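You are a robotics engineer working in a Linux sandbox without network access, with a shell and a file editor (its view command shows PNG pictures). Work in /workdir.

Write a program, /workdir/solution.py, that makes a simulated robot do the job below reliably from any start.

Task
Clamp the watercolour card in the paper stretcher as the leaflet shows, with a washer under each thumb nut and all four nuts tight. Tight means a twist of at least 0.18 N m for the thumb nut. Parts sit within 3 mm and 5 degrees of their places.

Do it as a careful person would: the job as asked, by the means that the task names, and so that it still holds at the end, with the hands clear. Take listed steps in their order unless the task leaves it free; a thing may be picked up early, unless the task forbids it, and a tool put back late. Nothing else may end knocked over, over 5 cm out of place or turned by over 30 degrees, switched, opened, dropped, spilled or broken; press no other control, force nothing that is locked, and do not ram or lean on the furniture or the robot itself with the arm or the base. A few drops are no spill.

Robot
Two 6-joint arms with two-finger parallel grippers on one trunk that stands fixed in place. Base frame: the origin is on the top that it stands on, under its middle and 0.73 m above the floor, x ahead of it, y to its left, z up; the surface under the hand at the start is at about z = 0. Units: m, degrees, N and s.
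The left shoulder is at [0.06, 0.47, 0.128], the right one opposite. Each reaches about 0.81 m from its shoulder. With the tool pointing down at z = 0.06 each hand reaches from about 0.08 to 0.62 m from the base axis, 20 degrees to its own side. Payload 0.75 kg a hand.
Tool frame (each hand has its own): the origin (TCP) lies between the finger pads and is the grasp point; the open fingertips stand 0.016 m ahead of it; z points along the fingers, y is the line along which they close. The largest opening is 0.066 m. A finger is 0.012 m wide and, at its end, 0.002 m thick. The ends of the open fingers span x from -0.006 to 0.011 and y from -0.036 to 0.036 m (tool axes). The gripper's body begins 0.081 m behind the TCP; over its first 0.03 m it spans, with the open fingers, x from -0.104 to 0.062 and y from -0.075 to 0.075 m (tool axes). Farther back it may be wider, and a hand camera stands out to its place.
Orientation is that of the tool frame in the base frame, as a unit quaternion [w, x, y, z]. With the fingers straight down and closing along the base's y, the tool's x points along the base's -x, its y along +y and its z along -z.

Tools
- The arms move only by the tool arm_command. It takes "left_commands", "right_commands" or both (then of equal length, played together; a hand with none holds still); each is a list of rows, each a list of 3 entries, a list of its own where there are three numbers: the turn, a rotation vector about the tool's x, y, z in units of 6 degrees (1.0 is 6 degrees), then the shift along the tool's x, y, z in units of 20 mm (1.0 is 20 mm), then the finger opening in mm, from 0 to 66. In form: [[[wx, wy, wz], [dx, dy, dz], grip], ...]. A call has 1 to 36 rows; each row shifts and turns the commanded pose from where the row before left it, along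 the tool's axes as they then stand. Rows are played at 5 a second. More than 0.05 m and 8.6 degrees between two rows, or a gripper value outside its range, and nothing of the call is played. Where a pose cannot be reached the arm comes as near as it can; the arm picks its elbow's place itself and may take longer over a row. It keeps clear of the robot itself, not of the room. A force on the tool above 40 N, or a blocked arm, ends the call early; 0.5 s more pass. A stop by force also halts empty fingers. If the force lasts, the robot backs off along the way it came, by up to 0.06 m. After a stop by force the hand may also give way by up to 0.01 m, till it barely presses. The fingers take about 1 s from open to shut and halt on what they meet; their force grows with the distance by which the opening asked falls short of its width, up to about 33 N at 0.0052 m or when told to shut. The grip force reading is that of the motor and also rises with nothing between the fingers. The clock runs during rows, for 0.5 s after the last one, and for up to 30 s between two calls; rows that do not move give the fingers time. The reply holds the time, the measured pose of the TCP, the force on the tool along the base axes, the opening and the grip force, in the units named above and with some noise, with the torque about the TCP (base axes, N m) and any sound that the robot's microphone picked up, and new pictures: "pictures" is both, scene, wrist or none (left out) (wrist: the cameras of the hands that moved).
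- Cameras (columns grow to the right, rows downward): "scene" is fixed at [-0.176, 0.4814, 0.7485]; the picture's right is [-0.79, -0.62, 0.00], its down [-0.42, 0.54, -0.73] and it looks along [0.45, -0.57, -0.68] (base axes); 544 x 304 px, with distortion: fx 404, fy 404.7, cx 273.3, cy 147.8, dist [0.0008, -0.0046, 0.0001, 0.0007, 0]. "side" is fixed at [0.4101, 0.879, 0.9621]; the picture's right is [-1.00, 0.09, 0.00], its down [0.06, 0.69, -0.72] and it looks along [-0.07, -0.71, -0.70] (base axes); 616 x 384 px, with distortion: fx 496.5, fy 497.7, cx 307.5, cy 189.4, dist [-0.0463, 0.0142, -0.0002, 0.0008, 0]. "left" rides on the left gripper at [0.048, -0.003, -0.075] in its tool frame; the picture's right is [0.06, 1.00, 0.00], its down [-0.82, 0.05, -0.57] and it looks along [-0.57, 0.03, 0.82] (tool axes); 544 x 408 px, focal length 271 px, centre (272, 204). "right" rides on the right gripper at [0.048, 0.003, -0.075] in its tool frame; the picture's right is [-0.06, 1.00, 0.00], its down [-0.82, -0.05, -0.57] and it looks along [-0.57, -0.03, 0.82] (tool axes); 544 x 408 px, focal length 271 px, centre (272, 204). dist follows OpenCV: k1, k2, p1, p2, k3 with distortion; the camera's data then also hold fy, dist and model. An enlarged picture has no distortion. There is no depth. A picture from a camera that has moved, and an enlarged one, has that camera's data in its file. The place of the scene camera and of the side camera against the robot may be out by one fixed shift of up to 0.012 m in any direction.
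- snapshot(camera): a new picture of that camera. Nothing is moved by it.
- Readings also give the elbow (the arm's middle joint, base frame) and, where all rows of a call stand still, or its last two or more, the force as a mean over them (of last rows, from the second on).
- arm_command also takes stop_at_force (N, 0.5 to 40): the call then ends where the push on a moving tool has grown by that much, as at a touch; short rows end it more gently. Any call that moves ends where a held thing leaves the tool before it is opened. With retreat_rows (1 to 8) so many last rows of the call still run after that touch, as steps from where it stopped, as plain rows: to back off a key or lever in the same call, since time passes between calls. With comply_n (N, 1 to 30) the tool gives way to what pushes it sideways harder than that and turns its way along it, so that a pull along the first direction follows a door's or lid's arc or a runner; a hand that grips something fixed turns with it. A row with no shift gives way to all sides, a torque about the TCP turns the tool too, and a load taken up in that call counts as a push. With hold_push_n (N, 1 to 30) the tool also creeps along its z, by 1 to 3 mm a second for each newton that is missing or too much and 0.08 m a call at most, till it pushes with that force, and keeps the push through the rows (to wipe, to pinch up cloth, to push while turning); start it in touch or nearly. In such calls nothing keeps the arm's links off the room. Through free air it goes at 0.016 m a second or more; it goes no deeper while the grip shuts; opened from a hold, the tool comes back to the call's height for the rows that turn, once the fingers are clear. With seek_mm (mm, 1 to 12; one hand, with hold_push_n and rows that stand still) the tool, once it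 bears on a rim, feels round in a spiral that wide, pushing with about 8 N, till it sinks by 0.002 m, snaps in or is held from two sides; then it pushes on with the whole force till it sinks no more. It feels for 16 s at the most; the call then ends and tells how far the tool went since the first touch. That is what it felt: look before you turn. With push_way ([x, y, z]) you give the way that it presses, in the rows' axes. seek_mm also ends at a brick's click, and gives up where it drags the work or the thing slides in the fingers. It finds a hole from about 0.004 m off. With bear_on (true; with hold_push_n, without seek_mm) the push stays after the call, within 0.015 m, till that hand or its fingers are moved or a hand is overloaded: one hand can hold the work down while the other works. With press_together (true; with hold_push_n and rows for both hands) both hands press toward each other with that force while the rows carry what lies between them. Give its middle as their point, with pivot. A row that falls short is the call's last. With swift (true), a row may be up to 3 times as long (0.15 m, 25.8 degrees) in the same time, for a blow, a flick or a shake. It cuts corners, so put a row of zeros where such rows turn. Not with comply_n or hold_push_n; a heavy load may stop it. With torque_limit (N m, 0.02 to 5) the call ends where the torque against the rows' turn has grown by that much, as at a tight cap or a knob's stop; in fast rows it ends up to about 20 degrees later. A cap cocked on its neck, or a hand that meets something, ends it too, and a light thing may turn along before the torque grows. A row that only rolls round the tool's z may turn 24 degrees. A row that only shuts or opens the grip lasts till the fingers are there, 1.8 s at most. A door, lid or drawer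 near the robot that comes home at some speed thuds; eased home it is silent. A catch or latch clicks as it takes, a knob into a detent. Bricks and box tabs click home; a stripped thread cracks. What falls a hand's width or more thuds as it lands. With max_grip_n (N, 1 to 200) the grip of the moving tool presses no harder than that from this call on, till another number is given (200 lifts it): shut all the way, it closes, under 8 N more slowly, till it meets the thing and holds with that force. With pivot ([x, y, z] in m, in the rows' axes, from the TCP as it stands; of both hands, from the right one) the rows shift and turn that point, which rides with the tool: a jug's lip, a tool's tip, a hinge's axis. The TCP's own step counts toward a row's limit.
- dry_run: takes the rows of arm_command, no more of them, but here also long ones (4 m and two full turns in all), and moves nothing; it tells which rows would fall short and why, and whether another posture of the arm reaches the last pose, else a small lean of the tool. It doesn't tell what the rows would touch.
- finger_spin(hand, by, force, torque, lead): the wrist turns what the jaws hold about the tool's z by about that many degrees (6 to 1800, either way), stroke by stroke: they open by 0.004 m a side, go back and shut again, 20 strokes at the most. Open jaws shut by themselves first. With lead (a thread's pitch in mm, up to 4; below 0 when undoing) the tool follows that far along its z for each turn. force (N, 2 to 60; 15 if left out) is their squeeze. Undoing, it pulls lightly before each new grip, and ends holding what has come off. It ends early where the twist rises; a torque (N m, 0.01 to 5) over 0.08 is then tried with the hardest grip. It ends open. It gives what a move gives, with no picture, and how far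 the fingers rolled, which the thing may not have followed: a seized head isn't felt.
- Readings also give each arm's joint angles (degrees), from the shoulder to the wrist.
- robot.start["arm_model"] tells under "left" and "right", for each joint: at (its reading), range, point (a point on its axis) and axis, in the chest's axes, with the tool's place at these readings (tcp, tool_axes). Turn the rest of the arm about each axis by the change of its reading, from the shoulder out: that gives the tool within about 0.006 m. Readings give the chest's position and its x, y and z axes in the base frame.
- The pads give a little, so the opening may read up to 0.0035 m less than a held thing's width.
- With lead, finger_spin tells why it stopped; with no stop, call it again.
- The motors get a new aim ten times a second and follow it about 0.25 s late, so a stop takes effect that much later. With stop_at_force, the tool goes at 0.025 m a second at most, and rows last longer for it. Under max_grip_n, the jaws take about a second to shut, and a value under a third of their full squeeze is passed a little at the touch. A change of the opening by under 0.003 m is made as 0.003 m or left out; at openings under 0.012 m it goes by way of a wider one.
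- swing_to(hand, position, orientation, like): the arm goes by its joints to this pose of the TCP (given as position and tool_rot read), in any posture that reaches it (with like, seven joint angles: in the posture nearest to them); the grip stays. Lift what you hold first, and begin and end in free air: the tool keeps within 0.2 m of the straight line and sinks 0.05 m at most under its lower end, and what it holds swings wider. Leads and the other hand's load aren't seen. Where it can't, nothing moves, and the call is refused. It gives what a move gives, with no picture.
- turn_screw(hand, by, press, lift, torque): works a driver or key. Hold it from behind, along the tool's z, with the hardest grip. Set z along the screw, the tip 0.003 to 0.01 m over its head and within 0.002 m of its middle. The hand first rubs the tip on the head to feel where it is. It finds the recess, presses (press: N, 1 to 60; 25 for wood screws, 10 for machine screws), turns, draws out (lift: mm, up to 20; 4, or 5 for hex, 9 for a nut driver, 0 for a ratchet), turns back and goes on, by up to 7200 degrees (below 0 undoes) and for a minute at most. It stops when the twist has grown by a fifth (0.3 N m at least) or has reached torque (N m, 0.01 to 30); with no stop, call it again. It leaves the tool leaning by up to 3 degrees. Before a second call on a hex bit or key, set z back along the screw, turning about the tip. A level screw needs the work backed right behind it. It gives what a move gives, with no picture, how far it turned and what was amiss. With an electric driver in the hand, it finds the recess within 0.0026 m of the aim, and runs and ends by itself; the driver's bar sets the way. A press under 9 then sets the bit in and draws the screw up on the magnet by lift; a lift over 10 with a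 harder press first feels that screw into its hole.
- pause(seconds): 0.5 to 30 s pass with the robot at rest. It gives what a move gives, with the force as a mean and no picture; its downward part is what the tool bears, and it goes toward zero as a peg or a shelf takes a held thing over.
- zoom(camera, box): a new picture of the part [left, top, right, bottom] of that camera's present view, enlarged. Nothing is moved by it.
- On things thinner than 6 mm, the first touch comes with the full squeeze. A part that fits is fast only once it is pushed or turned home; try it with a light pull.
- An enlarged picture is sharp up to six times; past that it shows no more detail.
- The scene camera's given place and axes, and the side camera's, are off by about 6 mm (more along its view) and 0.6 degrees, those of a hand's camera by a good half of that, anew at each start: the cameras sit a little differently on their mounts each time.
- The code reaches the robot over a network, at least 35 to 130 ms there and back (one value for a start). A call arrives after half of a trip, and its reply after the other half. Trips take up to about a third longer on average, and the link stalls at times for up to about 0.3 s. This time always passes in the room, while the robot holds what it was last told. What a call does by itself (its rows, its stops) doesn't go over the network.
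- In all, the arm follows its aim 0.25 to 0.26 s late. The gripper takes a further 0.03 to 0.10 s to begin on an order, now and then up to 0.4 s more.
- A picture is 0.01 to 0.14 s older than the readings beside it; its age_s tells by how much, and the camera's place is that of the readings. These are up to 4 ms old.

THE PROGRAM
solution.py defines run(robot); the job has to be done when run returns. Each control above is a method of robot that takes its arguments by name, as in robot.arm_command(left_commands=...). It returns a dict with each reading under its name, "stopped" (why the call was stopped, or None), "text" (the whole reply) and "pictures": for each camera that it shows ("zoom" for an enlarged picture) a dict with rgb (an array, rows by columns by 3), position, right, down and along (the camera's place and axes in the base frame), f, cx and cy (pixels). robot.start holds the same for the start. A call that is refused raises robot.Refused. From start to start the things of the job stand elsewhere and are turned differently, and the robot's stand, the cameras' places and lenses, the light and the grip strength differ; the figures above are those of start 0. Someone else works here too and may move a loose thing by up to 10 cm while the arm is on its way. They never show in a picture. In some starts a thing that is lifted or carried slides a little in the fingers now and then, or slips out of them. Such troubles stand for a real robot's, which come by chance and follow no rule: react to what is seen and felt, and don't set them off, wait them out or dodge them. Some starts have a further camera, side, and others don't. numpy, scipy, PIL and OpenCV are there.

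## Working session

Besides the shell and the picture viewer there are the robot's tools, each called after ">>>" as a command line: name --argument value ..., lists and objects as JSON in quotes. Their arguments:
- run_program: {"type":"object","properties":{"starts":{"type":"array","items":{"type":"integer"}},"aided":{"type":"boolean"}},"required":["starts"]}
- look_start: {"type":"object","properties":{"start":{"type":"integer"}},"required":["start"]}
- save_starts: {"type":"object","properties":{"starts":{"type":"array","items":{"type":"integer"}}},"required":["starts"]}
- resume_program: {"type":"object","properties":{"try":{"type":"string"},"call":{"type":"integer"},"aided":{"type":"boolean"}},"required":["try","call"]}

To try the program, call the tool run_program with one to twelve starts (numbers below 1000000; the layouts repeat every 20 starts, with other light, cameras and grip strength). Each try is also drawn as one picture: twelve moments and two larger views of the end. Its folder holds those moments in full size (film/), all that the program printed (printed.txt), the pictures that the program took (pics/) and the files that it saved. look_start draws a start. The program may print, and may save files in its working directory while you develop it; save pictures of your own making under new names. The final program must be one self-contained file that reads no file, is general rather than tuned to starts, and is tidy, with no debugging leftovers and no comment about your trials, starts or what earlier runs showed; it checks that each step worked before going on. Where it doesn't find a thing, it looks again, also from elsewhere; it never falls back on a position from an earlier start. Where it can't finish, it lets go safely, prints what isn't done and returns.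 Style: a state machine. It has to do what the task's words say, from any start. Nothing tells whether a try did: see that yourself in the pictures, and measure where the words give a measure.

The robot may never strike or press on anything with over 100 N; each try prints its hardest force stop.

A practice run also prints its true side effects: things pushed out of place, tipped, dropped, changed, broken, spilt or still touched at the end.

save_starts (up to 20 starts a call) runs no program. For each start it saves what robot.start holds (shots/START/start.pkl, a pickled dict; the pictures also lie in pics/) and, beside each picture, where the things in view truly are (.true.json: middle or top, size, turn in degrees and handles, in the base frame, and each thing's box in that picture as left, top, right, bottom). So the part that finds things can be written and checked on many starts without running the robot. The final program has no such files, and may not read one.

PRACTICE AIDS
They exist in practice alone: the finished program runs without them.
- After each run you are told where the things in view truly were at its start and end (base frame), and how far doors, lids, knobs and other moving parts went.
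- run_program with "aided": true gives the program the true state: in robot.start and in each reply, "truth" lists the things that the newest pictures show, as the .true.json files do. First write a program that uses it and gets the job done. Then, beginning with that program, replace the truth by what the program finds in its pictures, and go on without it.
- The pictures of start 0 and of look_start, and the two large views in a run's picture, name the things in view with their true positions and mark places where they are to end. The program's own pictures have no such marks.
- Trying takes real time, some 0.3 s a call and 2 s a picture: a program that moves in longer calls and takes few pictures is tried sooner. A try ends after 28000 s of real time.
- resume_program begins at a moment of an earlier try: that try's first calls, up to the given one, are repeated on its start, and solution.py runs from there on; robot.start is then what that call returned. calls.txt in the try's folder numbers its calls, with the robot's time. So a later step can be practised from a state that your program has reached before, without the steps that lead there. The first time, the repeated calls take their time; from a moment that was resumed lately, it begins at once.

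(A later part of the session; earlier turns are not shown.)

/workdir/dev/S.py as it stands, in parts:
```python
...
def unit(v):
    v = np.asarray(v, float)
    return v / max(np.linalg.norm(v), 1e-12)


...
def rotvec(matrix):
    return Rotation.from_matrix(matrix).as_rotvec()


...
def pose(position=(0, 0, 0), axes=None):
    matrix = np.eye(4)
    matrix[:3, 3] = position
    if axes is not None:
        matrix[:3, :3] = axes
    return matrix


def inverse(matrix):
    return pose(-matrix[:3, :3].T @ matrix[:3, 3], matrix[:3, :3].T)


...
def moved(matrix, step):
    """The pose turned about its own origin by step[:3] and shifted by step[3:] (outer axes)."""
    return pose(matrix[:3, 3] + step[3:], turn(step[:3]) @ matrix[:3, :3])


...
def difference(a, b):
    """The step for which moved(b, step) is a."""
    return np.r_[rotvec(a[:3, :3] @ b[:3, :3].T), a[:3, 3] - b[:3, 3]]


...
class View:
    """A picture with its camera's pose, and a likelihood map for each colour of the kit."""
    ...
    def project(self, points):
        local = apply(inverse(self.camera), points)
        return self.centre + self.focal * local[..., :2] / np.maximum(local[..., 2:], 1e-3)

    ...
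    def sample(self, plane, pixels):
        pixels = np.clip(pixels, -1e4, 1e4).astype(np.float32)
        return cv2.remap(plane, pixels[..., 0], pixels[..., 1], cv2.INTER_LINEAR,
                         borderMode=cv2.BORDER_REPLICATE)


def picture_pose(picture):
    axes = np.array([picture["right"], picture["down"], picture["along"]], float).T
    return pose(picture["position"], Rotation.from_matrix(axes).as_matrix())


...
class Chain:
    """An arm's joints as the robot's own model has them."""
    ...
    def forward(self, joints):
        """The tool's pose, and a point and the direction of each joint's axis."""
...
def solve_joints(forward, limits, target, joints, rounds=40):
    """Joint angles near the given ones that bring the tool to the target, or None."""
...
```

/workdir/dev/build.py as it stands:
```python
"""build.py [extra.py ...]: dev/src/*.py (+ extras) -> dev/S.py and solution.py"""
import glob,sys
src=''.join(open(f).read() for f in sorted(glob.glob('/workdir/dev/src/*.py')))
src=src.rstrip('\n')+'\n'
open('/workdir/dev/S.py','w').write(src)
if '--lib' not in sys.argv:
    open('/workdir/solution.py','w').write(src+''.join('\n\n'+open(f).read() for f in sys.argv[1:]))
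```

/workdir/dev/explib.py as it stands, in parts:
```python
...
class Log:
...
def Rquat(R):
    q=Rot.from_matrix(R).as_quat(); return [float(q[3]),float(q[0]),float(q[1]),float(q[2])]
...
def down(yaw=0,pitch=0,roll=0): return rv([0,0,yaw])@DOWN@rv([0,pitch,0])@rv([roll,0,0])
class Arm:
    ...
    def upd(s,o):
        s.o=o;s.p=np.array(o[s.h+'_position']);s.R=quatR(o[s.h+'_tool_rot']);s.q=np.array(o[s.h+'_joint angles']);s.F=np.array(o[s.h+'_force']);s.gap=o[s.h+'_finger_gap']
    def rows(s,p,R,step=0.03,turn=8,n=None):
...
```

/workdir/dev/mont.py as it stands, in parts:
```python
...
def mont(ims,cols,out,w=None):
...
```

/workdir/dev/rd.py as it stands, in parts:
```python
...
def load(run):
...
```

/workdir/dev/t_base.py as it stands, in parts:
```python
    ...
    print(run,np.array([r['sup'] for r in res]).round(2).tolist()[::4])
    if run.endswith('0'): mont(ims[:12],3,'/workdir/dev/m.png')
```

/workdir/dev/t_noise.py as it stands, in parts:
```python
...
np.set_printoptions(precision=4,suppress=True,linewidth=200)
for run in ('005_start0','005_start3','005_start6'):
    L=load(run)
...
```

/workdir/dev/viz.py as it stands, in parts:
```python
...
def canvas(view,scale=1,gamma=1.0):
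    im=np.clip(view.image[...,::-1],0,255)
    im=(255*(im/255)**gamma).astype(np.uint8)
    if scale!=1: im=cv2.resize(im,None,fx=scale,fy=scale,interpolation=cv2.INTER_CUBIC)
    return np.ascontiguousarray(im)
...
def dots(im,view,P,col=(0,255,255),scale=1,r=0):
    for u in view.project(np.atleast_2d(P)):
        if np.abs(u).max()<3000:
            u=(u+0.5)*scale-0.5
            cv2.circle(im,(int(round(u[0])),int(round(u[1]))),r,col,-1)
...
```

```bash
cd /workdir; cat > dev/x_fric.py <<'E'
import sys; sys.path.insert(0,'/workdir/dev')
from explib import Log,quatR,Rquat,down
import time,pickle
def run(robot):
    t0=time.time()
    robot=Log(robot);st=robot.start;out=[]
    f=open('out.txt','w')
    h,sg='right',-1
    ch=Chain(st['arm_model'][h],pose([0,0,0.128]))
    q=np.radians(st[h+'_joint angles'])[ch.used]
    p=[0.3,-0.15,0.12]
    T=pose(p,down(30));q=solve_joints(ch.forward,ch.limits,T,q)
    o=robot.swing_to(hand=h,position=p,orientation=Rquat(T[:3,:3]),like=np.insert(np.degrees(q),2,0).tolist())
    aim=T
    seq=[np.ones(6)*s for s in list(np.arange(1,2.01,0.04))+[2.0]*3]
    seq+=[seq[-1]+np.eye(6)[0]*s for s in np.arange(0.04,0.5,0.04)]
    for k,s in enumerate(seq):
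        s=np.radians(s);T2=ch.forward(q+s)[0];d=inverse(aim)@T2
        rows=[[(np.degrees(rotvec(d[:3,:3]))/6).tolist(),(d[:3,3]/0.02).tolist(),66]]+[[[0,0,0],[0,0,0],66]]
        o=robot.arm_command(**{h+'_commands':rows},pictures='wrist');aim=T2
        out.append((h,p,q,s,picture_pose(o['pictures'][h]),o[h+'_joint angles'],o[h+'_force'],o[h+'_ft_torque'],'reach' in o['text']))
    pickle.dump(out,open('fric.pkl','wb'))
    robot.swing_to(hand='right',position=[0.3,-0.45,0.25],orientation=Rquat(down(0)))
    T=pose([0.3,0.2,0.15],down(-40))
    o=robot.swing_to(hand='left',position=T[:3,3].tolist(),orientation=Rquat(T[:3,:3]))
    t1=time.time();res=[]
    def dry(T2):
        d=inverse(T)@T2
        return robot.dry_run(left_commands=[[(np.degrees(rotvec(d[:3,:3]))/6).tolist(),(d[:3,3]/0.02).tolist(),66]])['text']
    for yaw,pitch in ((0,0),(-90,0),(-180+1,0),(60,0),(0,-45),(-30,-45),(0,-55)):
        print('yaw',yaw,'pitch',pitch,file=f)
        for y in (0.15,0.1,0.05,0,-0.05,-0.1):
            line=''
            for x in np.arange(0.12,0.25,0.02)+(0.14 if pitch else 0):
                t=dry(pose([x,y,0.02+(0.02 if pitch else 0)],down(yaw,pitch)));res.append(t)
                line+=' '+('B' if 'body' in t else 'S' if 'stretched' in t else 'J' if 'joint' in t else '?' if 'short' in t else '.')
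            print(f'{y:5.2f}',line,file=f)
    print(sorted(set(res),key=len)[::25],file=f)
    print(t1-t0,time.time()-t1,len(res),file=f)
E
python3 dev/build.py dev/x_fric.py
```

```text
(no output)
```

>>> run_program --starts '[0]'

```text
start 0: the program ran to its end; ended at 76 s after 338 calls; force stops 0; side effects: none; picture: runs/007_start0/film.png
truly, at the start (base frame, m): watercolour card middle [0.42, 0.222, 0.041], turned -90.0 degrees; long clamp bar middle [0.36, -0.243, 0.02], turned 0.0 degrees; short clamp bar middle [0.36, -0.363, 0.02], turned 0.0 degrees; long clamp bar middle [0.282, -0.285, 0.02], turned -179.0 degrees; short clamp bar middle [0.303, -0.471, 0.02], turned 139.0 degrees; washer middle [0.3, 0.307, 0.022], turned -90.0 degrees; washer middle [0.3, 0.25, 0.022], turned -90.0 degrees; washer middle [0.3, 0.193, 0.022], turned -90.0 degrees; washer middle [0.3, 0.136, 0.022], turned -90.0 degrees; thumb nut middle [0.185, -0.024, 0.008], turned -5.0 degrees; thumb nut middle [0.186, 0.149, 0.011], turned -155.0 degrees; thumb nut middle [0.202, -0.095, 0.02], turned 50.0 degrees; thumb nut middle [0.51, 0.069, 0.02], turned 65.0 degrees; stretcher base middle [0.36, -0.058, 0.041], turned -90.0 degrees; stretcher parts board middle [0.36, -0.058, 0.02], turned -90.0 degrees; brush handle middle [0.33, 0.417, 0.053], turned -90.0 degrees
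truly, at the end (base frame, m): watercolour card middle [0.42, 0.222, 0.041], turned -90.0 degrees; long clamp bar middle [0.36, -0.243, 0.02], turned 0.0 degrees; short clamp bar middle [0.36, -0.363, 0.02], turned 0.0 degrees; long clamp bar middle [0.282, -0.285, 0.02], turned -179.0 degrees; short clamp bar middle [0.303, -0.471, 0.02], turned 139.0 degrees; washer middle [0.3, 0.307, 0.022], turned -90.0 degrees; washer middle [0.3, 0.25, 0.022], turned -90.0 degrees; washer middle [0.3, 0.193, 0.022], turned -90.0 degrees; washer middle [0.3, 0.136, 0.022], turned -90.0 degrees; thumb nut middle [0.185, -0.024, 0.008], turned -5.0 degrees; thumb nut middle [0.186, 0.149, 0.011], turned -155.0 degrees; thumb nut middle [0.202, -0.095, 0.02], turned 50.0 degrees; thumb nut middle [0.51, 0.069, 0.02], turned 65.0 degrees; brush handle middle [0.33, 0.417, 0.053], turned -90.0 degrees; brush head middle [0.25, 0.417, 0.041], turned -90.0 degrees; stretcher base middle [0.36, -0.058, 0.041], turned -90.0 degrees
```

```bash
cd /workdir; cat runs/007*/out.txt | cut -c1-1500; python3 - <<'E'
import sys,pickle; sys.path.insert(0,'/workdir/dev')
from S import *; from rd import *
np.set_printoptions(precision=2,suppress=True,linewidth=220)
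def mount(s): return pose([0.0479,-0.003*s,-0.0743],Rotation.from_matrix(np.array([[0.0598*s,0.9982,0],[-0.8167,0.0489*s,-0.575],[-0.574,0.0344*s,0.8182]]).T).as_matrix())
run='007_start0'
st=load(run)[0][2];out=pickle.load(open(f'/workdir/runs/{run}/fric.pkl','rb'))
ch=Chain(st['arm_model']['right'],pose([0,0,0.128]));M=mount(-1)
for _,p,q,s,C,ja,F,Tr,short in out[6:]:
    qm=solve_joints(ch.forward,ch.limits,C@inverse(M),q)
    print(np.degrees(s[:2]),np.degrees(qm-q),(np.array(ja)[ch.used]-np.degrees(qm)))
E
```

```text
yaw 0 pitch 0
 0.15  B . . . . . .
 0.10  B B . . . . .
 0.05  B B . . . . .
 0.00  B B B . . . .
-0.05  B B B . . . .
-0.10  B B B B . . .
yaw -90 pitch 0
 0.15  B . . . . . .
 0.10  B B . . . . .
 0.05  B B . . . . .
 0.00  B B B . . . .
-0.05  B B B . . . .
-0.10  B B B B . . .
yaw -179 pitch 0
 0.15  B . . . . . .
 0.10  B B . . . . .
 0.05  B B . . . . .
 0.00  B B B . . . .
-0.05  B B B . . . .
-0.10  B B B B . . .
yaw 60 pitch 0
 0.15  B . . . . . .
 0.10  B B . . . . .
 0.05  B B . . . . .
 0.00  B B B . . . .
-0.05  B B B B . . .
-0.10  B B B B . . .
yaw 0 pitch -45
 0.15  B . . . . . .
 0.10  B B . . . . .
 0.05  B B . . . . .
 0.00  B B B . . . .
-0.05  B B B B . . .
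-0.10  B B B B . . .
yaw -30 pitch -45
 0.15  . . . . . . .
 0.10  . . . . . . .
 0.05  B . . . . . .
 0.00  B . . . . . .
-0.05  B B . . . . .
-0.10  B B . . . . .
yaw 0 pitch -55
 0.15  B B . . . . .
 0.10  B B B . . . .
 0.05  B B B . . . .
 0.00  B B B B . . .
-0.05  B B B B B . .
-0.10  B B B B B . .
['every row is in reach', "left hand would fall short: row 1 (row 1: the arm would meet the robot's body; short by 0.02 m and 4.0 degrees; no clear posture reaches the last pose from here; it does with the tool turned by [-9.0, 5.0, -11.0] degrees about the base axes)", "left hand would fall short: row 1 (row 1: the arm would meet the robot's body; short by 0.085 m and 9.0 degrees; no clear posture reaches the last pose from here; it does with the tool turned by [-21.0, 21.0, 0.0] degrees about the base axes)", "left hand would fall short: row 1 (row 1: the arm would meet the robot's body; short by 0.005 m and 1.0 degrees; no clear posture reaches the last pose from here; it does with the tool turned by [-11.0, 0.0, -11.0] degrees about the base axes)", "left hand would fall short: row 1 (row 1: the arm would meet the robot's body; short by 0.106 m and 22.0 degrees; no clear posture reaches the last pose from here; it does with the tool turned by [-12.0, 21.0, -17.0] degrees about the base axes)"]
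29.6261625289917 28.81395435333252 294
[1.24 1.24] [1.11 1.65 1.59 1.13 1.03 1.09] [-0.04  0.1  -0.09 -0.05  0.07 -0.06]
[1.28 1.28] [1.15 1.65 1.71 1.13 0.95 1.13] [-0.08  0.11 -0.11 -0.05  0.04 -0.11]
[1.32 1.32] [1.18 1.7  1.69 1.26 1.02 1.18] [-0.11  0.06  0.01 -0.08 -0.02 -0.05]
[1.36 1.36] [1.19 1.71 1.7  1.25 1.04 1.19] [-0.12  0.05  0.01 -0.07 -0.04 -0.07]
[1.4 1.4] [1.34 1.7  1.79 1.24 0.95 1.34] [-0.07  0.05 -0.08 -0.06  0.05 -0.11]
[1.44 1.44] [1.31 1.84 1.77 1.25 1.33 1.29] [-0.04  0.02 -0.07 -0.07 -0.03 -0.06]
[1.48 1.48] [1.32 1.85 1.78 1.25 1.33 1.3 ] [-0.05  0.01  0.02 -0.07 -0.04 -0.07]
[1.52 1.52] [1.42 1.89 1.81 1.26 1.31 1.39] [-0.05 -0.04 -0.   -0.08 -0.01 -0.06]
[1.56 1.56] [1.52 1.9  1.85 1.26 1.22 1.48] [-0.05 -0.05 -0.04 -0.08  0.08 -0.05]
[1.6 1.6] [1.53 1.9  1.83 1.6  1.45 1.49] [-0.06  0.05 -0.03 -0.02  0.05 -0.07]
[1.64 1.64] [1.53 1.91 1.87 1.61 1.44 1.49] [-0.06  0.05  0.03 -0.02  0.06 -0.07]
[1.68 1.68] [1.57 1.96 2.12 1.6  1.3  1.53] [-0.1  -0.   -0.01 -0.02 -0.   -0.11]
[1.72 1.72] [1.57 1.96 2.16 1.6  1.29 1.53] [-0.1  -0.01 -0.06 -0.02  0.01 -0.11]
[1.76 1.76] [1.65 2.19 2.18 1.61 1.77 1.62] [-0.08  0.07  0.02 -0.03  0.03 -0.1 ]
[1.8 1.8] [1.69 2.21 2.17 1.61 1.76 1.66] [-0.12  0.05  0.03 -0.03  0.03 -0.14]
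[1.84 1.84] [1.71 2.22 2.19 1.61 1.76 1.67] [-0.14  0.04  0.01 -0.03 -0.06 -0.15]
[1.88 1.88] [1.73 2.24 2.25 1.61 1.63 1.68] [-0.06  0.02 -0.05 -0.03 -0.04 -0.05]
[1.92 1.92] [1.8  2.23 2.3  1.6  1.58 1.74] [-0.03  0.02  0.01 -0.02  0.02 -0.02]
[1.96 1.96] [1.82 2.23 2.35 1.96 1.76 1.78] [-0.05  0.12 -0.05 -0.08  0.04 -0.06]
[2. 2.] [1.82 2.24 2.42 1.92 1.68 1.8 ] [-0.05  0.11 -0.11 -0.04  0.02 -0.08]
[2. 2.] [1.83 2.24 2.45 1.92 1.69 1.8 ] [-0.06  0.11 -0.04 -0.03  0.01 -0.08]
[2. 2.] [1.85 2.33 2.39 1.91 1.71 1.84] [-0.08  0.03  0.01 -0.02 -0.01 -0.12]
[2. 2.] [1.86 2.33 2.42 1.9  1.71 1.84] [-0.09  0.03 -0.02 -0.02 -0.01 -0.12]
[2.04 2.  ] [1.87 2.34 2.44 1.9  1.7  1.85] [-0.1   0.01 -0.04 -0.02 -0.   -0.12]
[2.08 2.  ] [1.99 2.31 2.5  1.9  1.68 1.96] [-0.12  0.05  0.01 -0.02  0.01 -0.03]
[2.12 2.  ] [2.01 2.32 2.51 1.9  1.69 1.97] [-0.04  0.04 -0.   -0.02  0.01 -0.04]
[2.16 2.  ] [2.01 2.31 2.54 1.9  1.68 1.97] [-0.04  0.05 -0.04 -0.02  0.02 -0.04]
[2.2 2. ] [2.01 2.33 2.54 1.89 1.69 1.97] [-0.04  0.03 -0.04 -0.01  0.01 -0.05]
[2.24 2.  ] [2.03 2.34 2.57 1.89 1.67 1.98] [-0.06  0.01  0.04 -0.01  0.03 -0.05]
[2.28 2.  ] [2.11 2.34 2.62 1.92 1.65 2.06] [-0.14  0.02 -0.02 -0.04  0.05 -0.03]
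[2.32 2.  ] [2.11 2.36 2.62 1.91 1.65 2.06] [-0.14  0.   -0.02 -0.03  0.05 -0.03]
[2.36 2.  ] [2.13 2.39 2.62 2.07 1.77 2.05] [-0.06 -0.03 -0.02  0.02  0.02 -0.12]
[2.4 2. ] [2.13 2.4  2.61 2.07 1.79 2.03] [-0.06 -0.04 -0.01  0.01  0.01 -0.11]
[2.44 2.  ] [2.13 2.41 2.62 2.07 1.78 2.02] [-0.06  0.05 -0.01  0.01  0.01 -0.1 ]
[2.48 2.  ] [2.14 2.41 2.62 2.07 1.79 2.03] [-0.07  0.05 -0.02  0.01  0.   -0.1 ]
```

```bash
cd /workdir; python3 - <<'E'
import sys,pickle; sys.path.insert(0,'/workdir/dev')
from S import *; from rd import *
np.set_printoptions(precision=2,suppress=True,linewidth=220)
def mount(s): return pose([0.0479,-0.003*s,-0.0743],Rotation.from_matrix(np.array([[0.0598*s,0.9982,0],[-0.8167,0.0489*s,-0.575],[-0.574,0.0344*s,0.8182]]).T).as_matrix())
run='007_start0'
st=load(run)[0][2];out=pickle.load(open(f'/workdir/runs/{run}/fric.pkl','rb'))
ch=Chain(st['arm_model']['right'],pose([0,0,0.128]));M=mount(-1)
sc=np.r_[[57.3]*3,[1000]*3]
_,p,q,s0,C0,*_=out[5]
for _,p,q,s,C,ja,F,Tr,short in out[6:]:
    print(difference(ch.forward(q+s)[0],ch.forward(q+s0)[0])*sc,difference(C@inverse(M),C0@inverse(M))*sc,F,Tr)
E
```

```text
[-0.08  0.1  -0.01 -0.54 -0.06 -0.45] [-0.   -0.01  0.01 -0.29  0.2  -0.19] [-0.1, -0.2, 2.0] [-0.04, 0.06, 0.11]
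[-0.16  0.2  -0.03 -1.09 -0.13 -0.89] [-0.04  0.   -0.   -0.7   0.05 -0.71] [2.0, 2.5, 2.0] [-0.01, 0.06, 0.08]
[-0.23  0.3  -0.04 -1.63 -0.19 -1.34] [-0.04  0.16 -0.07 -1.3   0.29 -0.92] [0.9, 0.6, 1.0] [0.1, -0.04, 0.05]
[-0.31  0.4  -0.05 -2.18 -0.26 -1.78] [-0.08  0.18 -0.06 -1.42  0.25 -1.04] [-0.2, 0.2, 0.2] [0.09, -0.03, 0.08]
[-0.39  0.49 -0.07 -2.72 -0.32 -2.23] [-0.09  0.15 -0.06 -2.29  0.63 -1.43] [2.0, 1.0, 2.1] [-0.07, 0.08, 0.08]
[-0.47  0.59 -0.08 -3.27 -0.39 -2.67] [-0.48  0.45 -0.03 -2.9  -0.48 -2.15] [-0.3, -0.5, 1.2] [0.06, -0.02, 0.06]
[-0.55  0.69 -0.09 -3.81 -0.46 -3.11] [-0.51  0.47 -0.03 -3.03 -0.51 -2.26] [0.0, -0.1, 0.4] [0.06, -0.01, 0.02]
[-0.63  0.79 -0.1  -4.36 -0.53 -3.55] [-0.55  0.5  -0.02 -3.67 -0.16 -2.7 ] [-0.3, -0.9, 3.0] [0.06, -0.01, 0.02]
[-0.7   0.89 -0.12 -4.91 -0.6  -3.99] [-0.52  0.47 -0.02 -4.13  0.28 -2.97] [1.4, 0.4, 2.1] [-0.02, 0.03, 0.06]
[-0.78  0.99 -0.13 -5.45 -0.67 -4.43] [-0.51  0.85 -0.14 -5.51  0.41 -2.81] [-0.5, 0.0, 2.6] [0.03, -0.06, 0.02]
[-0.86  1.08 -0.14 -6.   -0.74 -4.87] [-0.54  0.88 -0.14 -5.65  0.27 -3.04] [-0.2, 0.2, 1.7] [-0.01, -0.09, 0.04]
[-0.94  1.18 -0.16 -6.54 -0.82 -5.3 ] [-0.67  0.96 -0.15 -6.37 -0.32 -4.54] [1.5, 1.8, 1.7] [-0.08, 0.02, 0.04]
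[-1.02  1.28 -0.17 -7.09 -0.89 -5.74] [-0.7   0.98 -0.14 -6.5  -0.45 -4.76] [1.1, 1.0, 1.7] [-0.08, 0.02, 0.03]
[-1.1   1.38 -0.18 -7.64 -0.96 -6.17] [-1.29  1.4  -0.15 -8.08 -1.66 -6.19] [-0.7, -1.8, 0.2] [0.06, 0.02, 0.1]
[-1.18  1.47 -0.2  -8.18 -1.04 -6.61] [-1.3   1.41 -0.15 -8.29 -1.48 -6.3 ] [1.0, 0.2, 0.7] [-0.06, 0.05, 0.09]
[-1.26  1.57 -0.21 -8.73 -1.12 -7.04] [-1.32  1.42 -0.14 -8.4  -1.5  -6.41] [0.2, -0.5, 1.2] [-0.04, 0.04, 0.09]
[-1.34  1.67 -0.22 -9.28 -1.2  -7.47] [-1.29  1.39 -0.12 -8.46 -1.34 -6.88] [1.7, 2.3, 1.5] [-0.02, 0.04, 0.09]
[-1.42  1.77 -0.24 -9.82 -1.28 -7.9 ] [-1.28  1.37 -0.12 -8.84 -1.13 -7.07] [2.4, 1.8, 0.4] [-0.04, 0.04, 0.08]
[ -1.5    1.86  -0.25 -10.37  -1.36  -8.33] [ -1.29   1.78  -0.27 -10.46  -1.15  -7.23] [1.3, 1.4, 2.2] [0.01, 0.06, 0.05]
[ -1.58   1.96  -0.26 -10.92  -1.44  -8.76] [ -1.31   1.74  -0.27 -10.41  -1.27  -7.61] [2.1, 0.4, 1.5] [-0.06, 0.1, 0.07]
[ -1.58   1.96  -0.26 -10.92  -1.44  -8.76] [ -1.34   1.76  -0.27 -10.53  -1.41  -7.73] [2.1, 0.5, 1.1] [-0.03, 0.09, 0.06]
[ -1.58   1.96  -0.26 -10.92  -1.44  -8.76] [ -1.39   1.78  -0.27 -10.56  -1.19  -8.06] [1.0, 1.0, 1.8] [-0.02, 0.05, 0.06]
[ -1.58   1.96  -0.26 -10.92  -1.44  -8.76] [ -1.42   1.8   -0.27 -10.69  -1.32  -8.18] [1.9, 1.2, 2.0] [-0.03, 0.08, 0.09]
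[ -1.58   1.96  -0.22 -11.14  -1.29  -8.76] [ -1.45   1.81  -0.26 -10.81  -1.35  -8.39] [1.0, 0.6, 1.2] [-0.01, 0.08, 0.04]
[ -1.58   1.96  -0.18 -11.36  -1.14  -8.76] [ -1.45   1.8   -0.25 -11.6   -1.05  -8.39] [1.4, 1.5, 1.9] [-0.03, 0.08, 0.11]
[ -1.58   1.96  -0.14 -11.58  -0.99  -8.76] [ -1.48   1.82  -0.24 -11.72  -1.09  -8.51] [0.8, 1.3, 0.9] [-0.01, 0.1, 0.08]
[ -1.58   1.96  -0.1  -11.8   -0.84  -8.76] [ -1.5    1.82  -0.24 -11.83  -1.21  -8.62] [-0.1, 0.2, 1.6] [-0.01, 0.09, 0.06]
[ -1.58   1.96  -0.06 -12.02  -0.7   -8.76] [ -1.52   1.83  -0.24 -11.84  -1.24  -8.73] [0.6, -0.3, 1.6] [-0.01, 0.04, 0.04]
[ -1.58   1.96  -0.02 -12.25  -0.55  -8.76] [ -1.54   1.85  -0.23 -11.96  -1.26  -8.94] [0.5, 0.3, 1.4] [0.05, 0.03, 0.08]
[ -1.58   1.96   0.02 -12.47  -0.4   -8.76] [ -1.56   1.88  -0.24 -12.6   -1.09  -9.16] [0.5, -0.8, 1.5] [0.06, 0.01, 0.06]
[ -1.59   1.96   0.06 -12.69  -0.25  -8.76] [ -1.57   1.88  -0.24 -12.61  -1.11  -9.27] [0.2, 0.0, 0.8] [0.01, 0.02, 0.06]
[ -1.59   1.95   0.1  -12.91  -0.11  -8.76] [ -1.62   2.09  -0.26 -13.39  -1.09  -9.41] [0.1, -1.9, 1.2] [0.01, -0.11, -0.11]
[ -1.59   1.95   0.14 -13.13   0.04  -8.76] [ -1.63   2.1   -0.25 -13.41  -1.09  -9.42] [-1.1, -1.3, 0.7] [0.02, -0.07, -0.07]
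[ -1.59   1.95   0.18 -13.36   0.19  -8.76] [ -1.64   2.11  -0.24 -13.43  -1.1   -9.53] [-0.7, -0.7, 1.0] [0.02, -0.06, -0.05]
[ -1.59   1.95   0.22 -13.58   0.33  -8.76] [ -1.65   2.12  -0.23 -13.54  -1.11  -9.54] [-0.1, -1.3, 0.9] [0.01, -0.09, -0.08]
```

```bash
cd /workdir
cat > dev/t_fing.py <<'E'
import sys,pickle; sys.path.insert(0,'/workdir/dev')
from S import *; from rd import *; from viz import *; from mont import mont
from scipy.optimize import least_squares
np.set_printoptions(precision=2,suppress=True,linewidth=220)
def mount(s): return pose([0.0479,-0.003*s,-0.0743],Rotation.from_matrix(np.array([[0.0598*s,0.9982,0],[-0.8167,0.0489*s,-0.575],[-0.574,0.0344*s,0.8182]]).T).as_matrix())
cams={('0','right'):[-0.21,0.04,-0.07,2.32,1.21,-3.25],('0','left'):[-0.15,-0.21,-0.02,1.17,1.75,0.11],('3','right'):[-0.12,0.16,-0.07,-0.88,1.08,2.05],('3','left'):[-0.33,-0.24,0.06,3.06,-3.24,-2.37],('6','right'):[0.02,0.46,-0.06,-3.61,-2.13,3.93],('6','left'):[0.2,0.03,-0.04,0.8,2.55,0.51]}
sc=np.r_[[np.pi/180]*3,[1e-3]*3]
obs=[]
for s in '036':
    L=load('005_start'+s)
    for h in ('right','left'):
        P=[(o[h+'_finger_gap'],o['pictures'][h]) for n,k,o in L[1:] if h in o.get('pictures',{})]
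        for gap,p in P[:4]:
            v=View(p,np.ones(3),moved(mount(1 if h=='left' else -1),np.array(cams[s,h])*sc));obs.append((s,h,gap,v))
def lines(x,gap,sg):
    A=np.array([x[0],x[1],16]);B=np.array([x[2],x[3],16]);A2=A+[0,x[8],0]
    out=[(A2,A2+np.array([x[4],x[5],-20])),(A,B),(B,B+np.array([x[6],x[7],-45]))]
    return [[(e*1e-3+[0,gap/2,0])*[1,sg,1] for e in l] for l in out]
x=np.array([5,0,-5,0,3,12,-8,1,1.5]);dx={k:np.zeros(3) for k in cams};keys=list(cams)
for rnd,reach in enumerate((9,6,4,3,2)):
    data=[]
    for s,h,gap,v in obs:
        g=cv2.GaussianBlur(v.image.mean(2),(0,0),0.6)
        for sg in (-1,1):
            for li,(a,b) in enumerate(lines(x,gap,sg)):
                t=np.linspace(0.15,0.85,(12,5,14)[li])[:,None];u=v.project(a+t*(b-a)-dx[s,h]);d=unit(u[-1]-u[0]);n=d[::-1]*(1,-1)
                mid=v.project(np.array([0.002,sg*(gap/2+0.008),-0.01])-dx[s,h])
                if (mid-u[0])@n>0:n=-n
                st=np.arange(-reach,reach+.01,0.1);pr=v.sample(g,u[:,None]+(st[None,:,None]+.7)*n)-v.sample(g,u[:,None]+(st[None,:,None]-.7)*n)
                for i in range(len(u)):
                    if pr[i].max()>8: data.append((s,h,gap,v,sg,li,u[i]+st[pr[i].argmax()]*n))
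    def res(z):
        r=[];cache={}
        for s,h,gap,v,sg,li,u in data:
            k=(id(v),sg)
            if k not in cache: cache[k]=[v.project(np.array(l)-z[9+3*keys.index((s,h)):][:3]*1e-3) for l in lines(z,gap,sg)]
            a,b=cache[k][li];d=unit(b-a);r.append(d[0]*(u-a)[1]-d[1]*(u-a)[0])
        return np.r_[r,z[9:]*0.5,(z[8]-1.5)*0.3]
    z=least_squares(res,np.r_[x,np.concatenate([dx[k]*1000 for k in keys])],loss='soft_l1',f_scale=0.3,max_nfev=8).x
    x=z[:9];dx={k:z[9+3*i:12+3*i]*1e-3 for i,k in enumerate(keys)}
    print(x,np.median(abs(res(z))))
for k in keys:print(k,dx[k]*1000)
ims=[]
for s,h,gap,v in obs[::3]:
    im=canvas(v,2,0.6)
    for sg in(-1,1):
        for a,b in lines(x,gap,sg):dots(im,v,a+np.linspace(0,1,12)[:,None]*(b-a)-dx[s,h],(0,0,255),2,1)
    ims.append(im[240:560,200:900])
mont(ims[:4],2,'/workdir/dev/m.png')
E
python3 dev/t_fing.py
```

```text
[ 7.57 -1.27 -4.86  1.03  2.66 12.05 -8.91  1.29  2.67] 0.5659520086389609
[ 8.02 -1.16 -4.92  1.05  2.95 12.1  -9.17  1.37  2.74] 0.3868891345337996
[  8.62  -0.3   -1.77   0.11   3.94   9.01 -15.91   4.35   1.92] 0.2056253092309257
[  8.35  -0.    -1.68  -0.04   3.84   9.25 -16.14   4.47   1.29] 0.17571770031019796
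[  8.29  -0.01  -1.68  -0.03   3.97   8.85 -16.22   4.49   1.46] 0.20118729079314834
('0', 'right') [ 0.03 -0.2  -1.11]
('0', 'left') [ 0.02  0.19 -2.12]
('3', 'right') [ 0.05 -0.05 -1.27]
('3', 'left') [ 0.01  0.06 -1.4 ]
('6', 'right') [-0.01 -0.26 -0.83]
('6', 'left') [-0.1   0.33 -1.34]
```

View /workdir/dev/m.png

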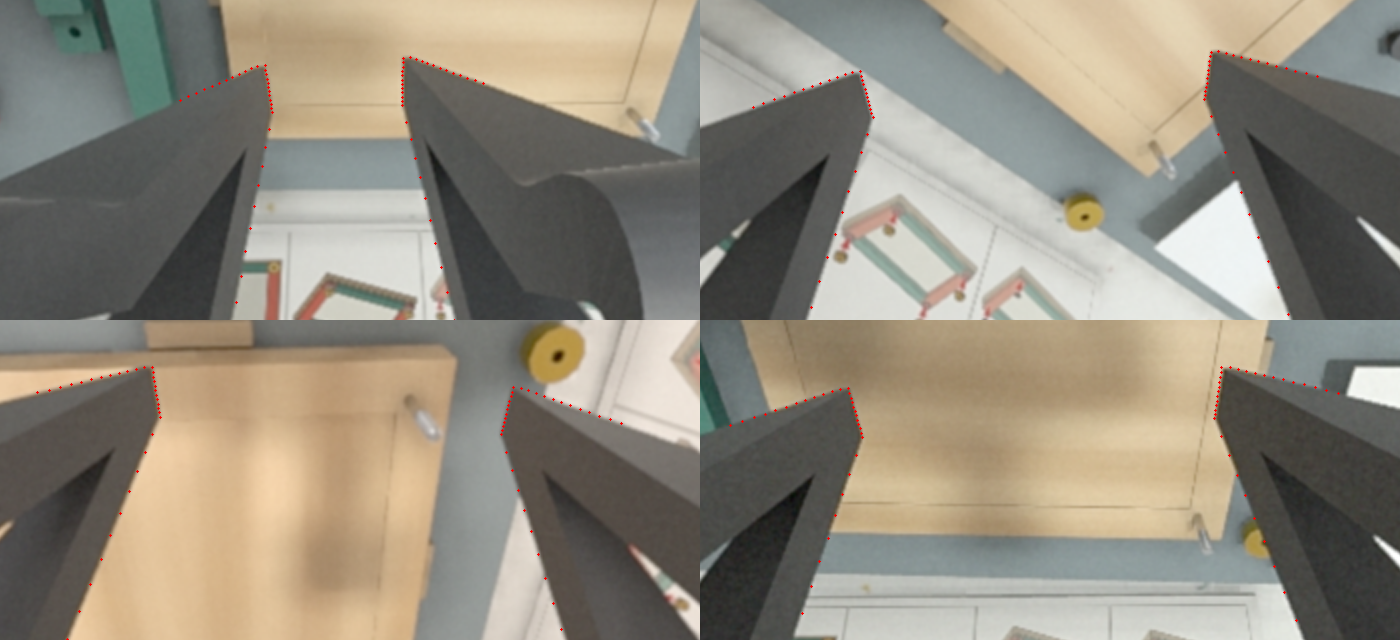

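```bash
cd /workdir; ls -la . dev dev/src runs; wc -l dev/src/*.py
```

```text
.:
total 60
drwxr-xr-x  7 agent agent  4096 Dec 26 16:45 .
drwxr-xr-x 22 root  root   4096 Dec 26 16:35 ..
drwxr-xr-x  4 agent agent  4096 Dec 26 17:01 dev
drwxr-xr-x  2 agent agent  4096 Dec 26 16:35 pics
drwxr-xr-x 11 agent agent  4096 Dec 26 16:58 runs
drwxr-xr-x 22 agent agent  4096 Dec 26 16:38 shots
-rw-r--r--  1 agent agent 25390 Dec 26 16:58 solution.py
drwxr-xr-x  3 agent agent  4096 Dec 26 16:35 start0

dev:
total 1304
drwxr-xr-x 4 agent agent   4096 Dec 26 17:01 .
drwxr-xr-x 7 agent agent   4096 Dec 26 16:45 ..
-rw-r--r-- 1 agent agent 126078 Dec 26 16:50 005_start0.pkl
-rw-r--r-- 1 agent agent 126078 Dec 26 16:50 005_start3.pkl
-rw-r--r-- 1 agent agent 126078 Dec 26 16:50 005_start6.pkl
-rw-r--r-- 1 agent agent  23219 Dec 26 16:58 S.py
drwxr-xr-x 2 agent agent   4096 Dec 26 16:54 __pycache__
-rw-r--r-- 1 agent agent    375 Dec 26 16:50 build.py
-rw-r--r-- 1 agent agent   2571 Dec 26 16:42 explib.py
-rw-r--r-- 1 agent agent 865373 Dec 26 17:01 m.png
-rw-r--r-- 1 agent agent    636 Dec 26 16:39 mont.py
-rw-r--r-- 1 agent agent    400 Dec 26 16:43 rd.py
drwxr-xr-x 2 agent agent   4096 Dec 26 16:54 src
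-rw-r--r-- 1 agent agent   1689 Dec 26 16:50 t_base.py
-rw-r--r-- 1 agent agent   3611 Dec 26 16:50 t_err.py
-rw-r--r-- 1 agent agent   2993 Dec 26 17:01 t_fing.py
-rw-r--r-- 1 agent agent   1200 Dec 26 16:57 t_fric.py
-rw-r--r-- 1 agent agent   1096 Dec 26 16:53 t_noise.py
-rw-r--r-- 1 agent agent    783 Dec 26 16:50 viz.py
-rw-r--r-- 1 agent agent   2169 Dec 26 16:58 x_fric.py

dev/src:
total 40
drwxr-xr-x 2 agent agent  4096 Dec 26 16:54 .
drwxr-xr-x 4 agent agent  4096 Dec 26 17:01 ..
-rw-r--r-- 1 agent agent   713 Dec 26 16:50 00_head.py
-rw-r--r-- 1 agent agent  2171 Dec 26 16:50 10_geometry.py
-rw-r--r-- 1 agent agent  7787 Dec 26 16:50 20_shapes.py
-rw-r--r-- 1 agent agent 10241 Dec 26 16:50 30_vision.py
-rw-r--r-- 1 agent agent  2309 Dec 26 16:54 40_kinematics.py

runs:
total 44
drwxr-xr-x 11 agent agent 4096 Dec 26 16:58 .
drwxr-xr-x  7 agent agent 4096 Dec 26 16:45 ..
drwxr-xr-x  4 agent agent 4096 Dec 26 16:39 002_start0
drwxr-xr-x  4 agent agent 4096 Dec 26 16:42 003_start0
drwxr-xr-x  4 agent agent 4096 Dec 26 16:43 004_start0
drwxr-xr-x  4 agent agent 4096 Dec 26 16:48 005_start0
drwxr-xr-x  4 agent agent 4096 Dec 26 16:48 005_start3
drwxr-xr-x  4 agent agent 4096 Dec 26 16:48 005_start6
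drwxr-xr-x  4 agent agent 4096 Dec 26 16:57 006_start0
drwxr-xr-x  4 agent agent 4096 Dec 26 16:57 006_start6
drwxr-xr-x  4 agent agent 4096 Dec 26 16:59 007_start0
   33 dev/src/00_head.py
   82 dev/src/10_geometry.py
  157 dev/src/20_shapes.py
  198 dev/src/30_vision.py
   50 dev/src/40_kinematics.py
  520 total
```

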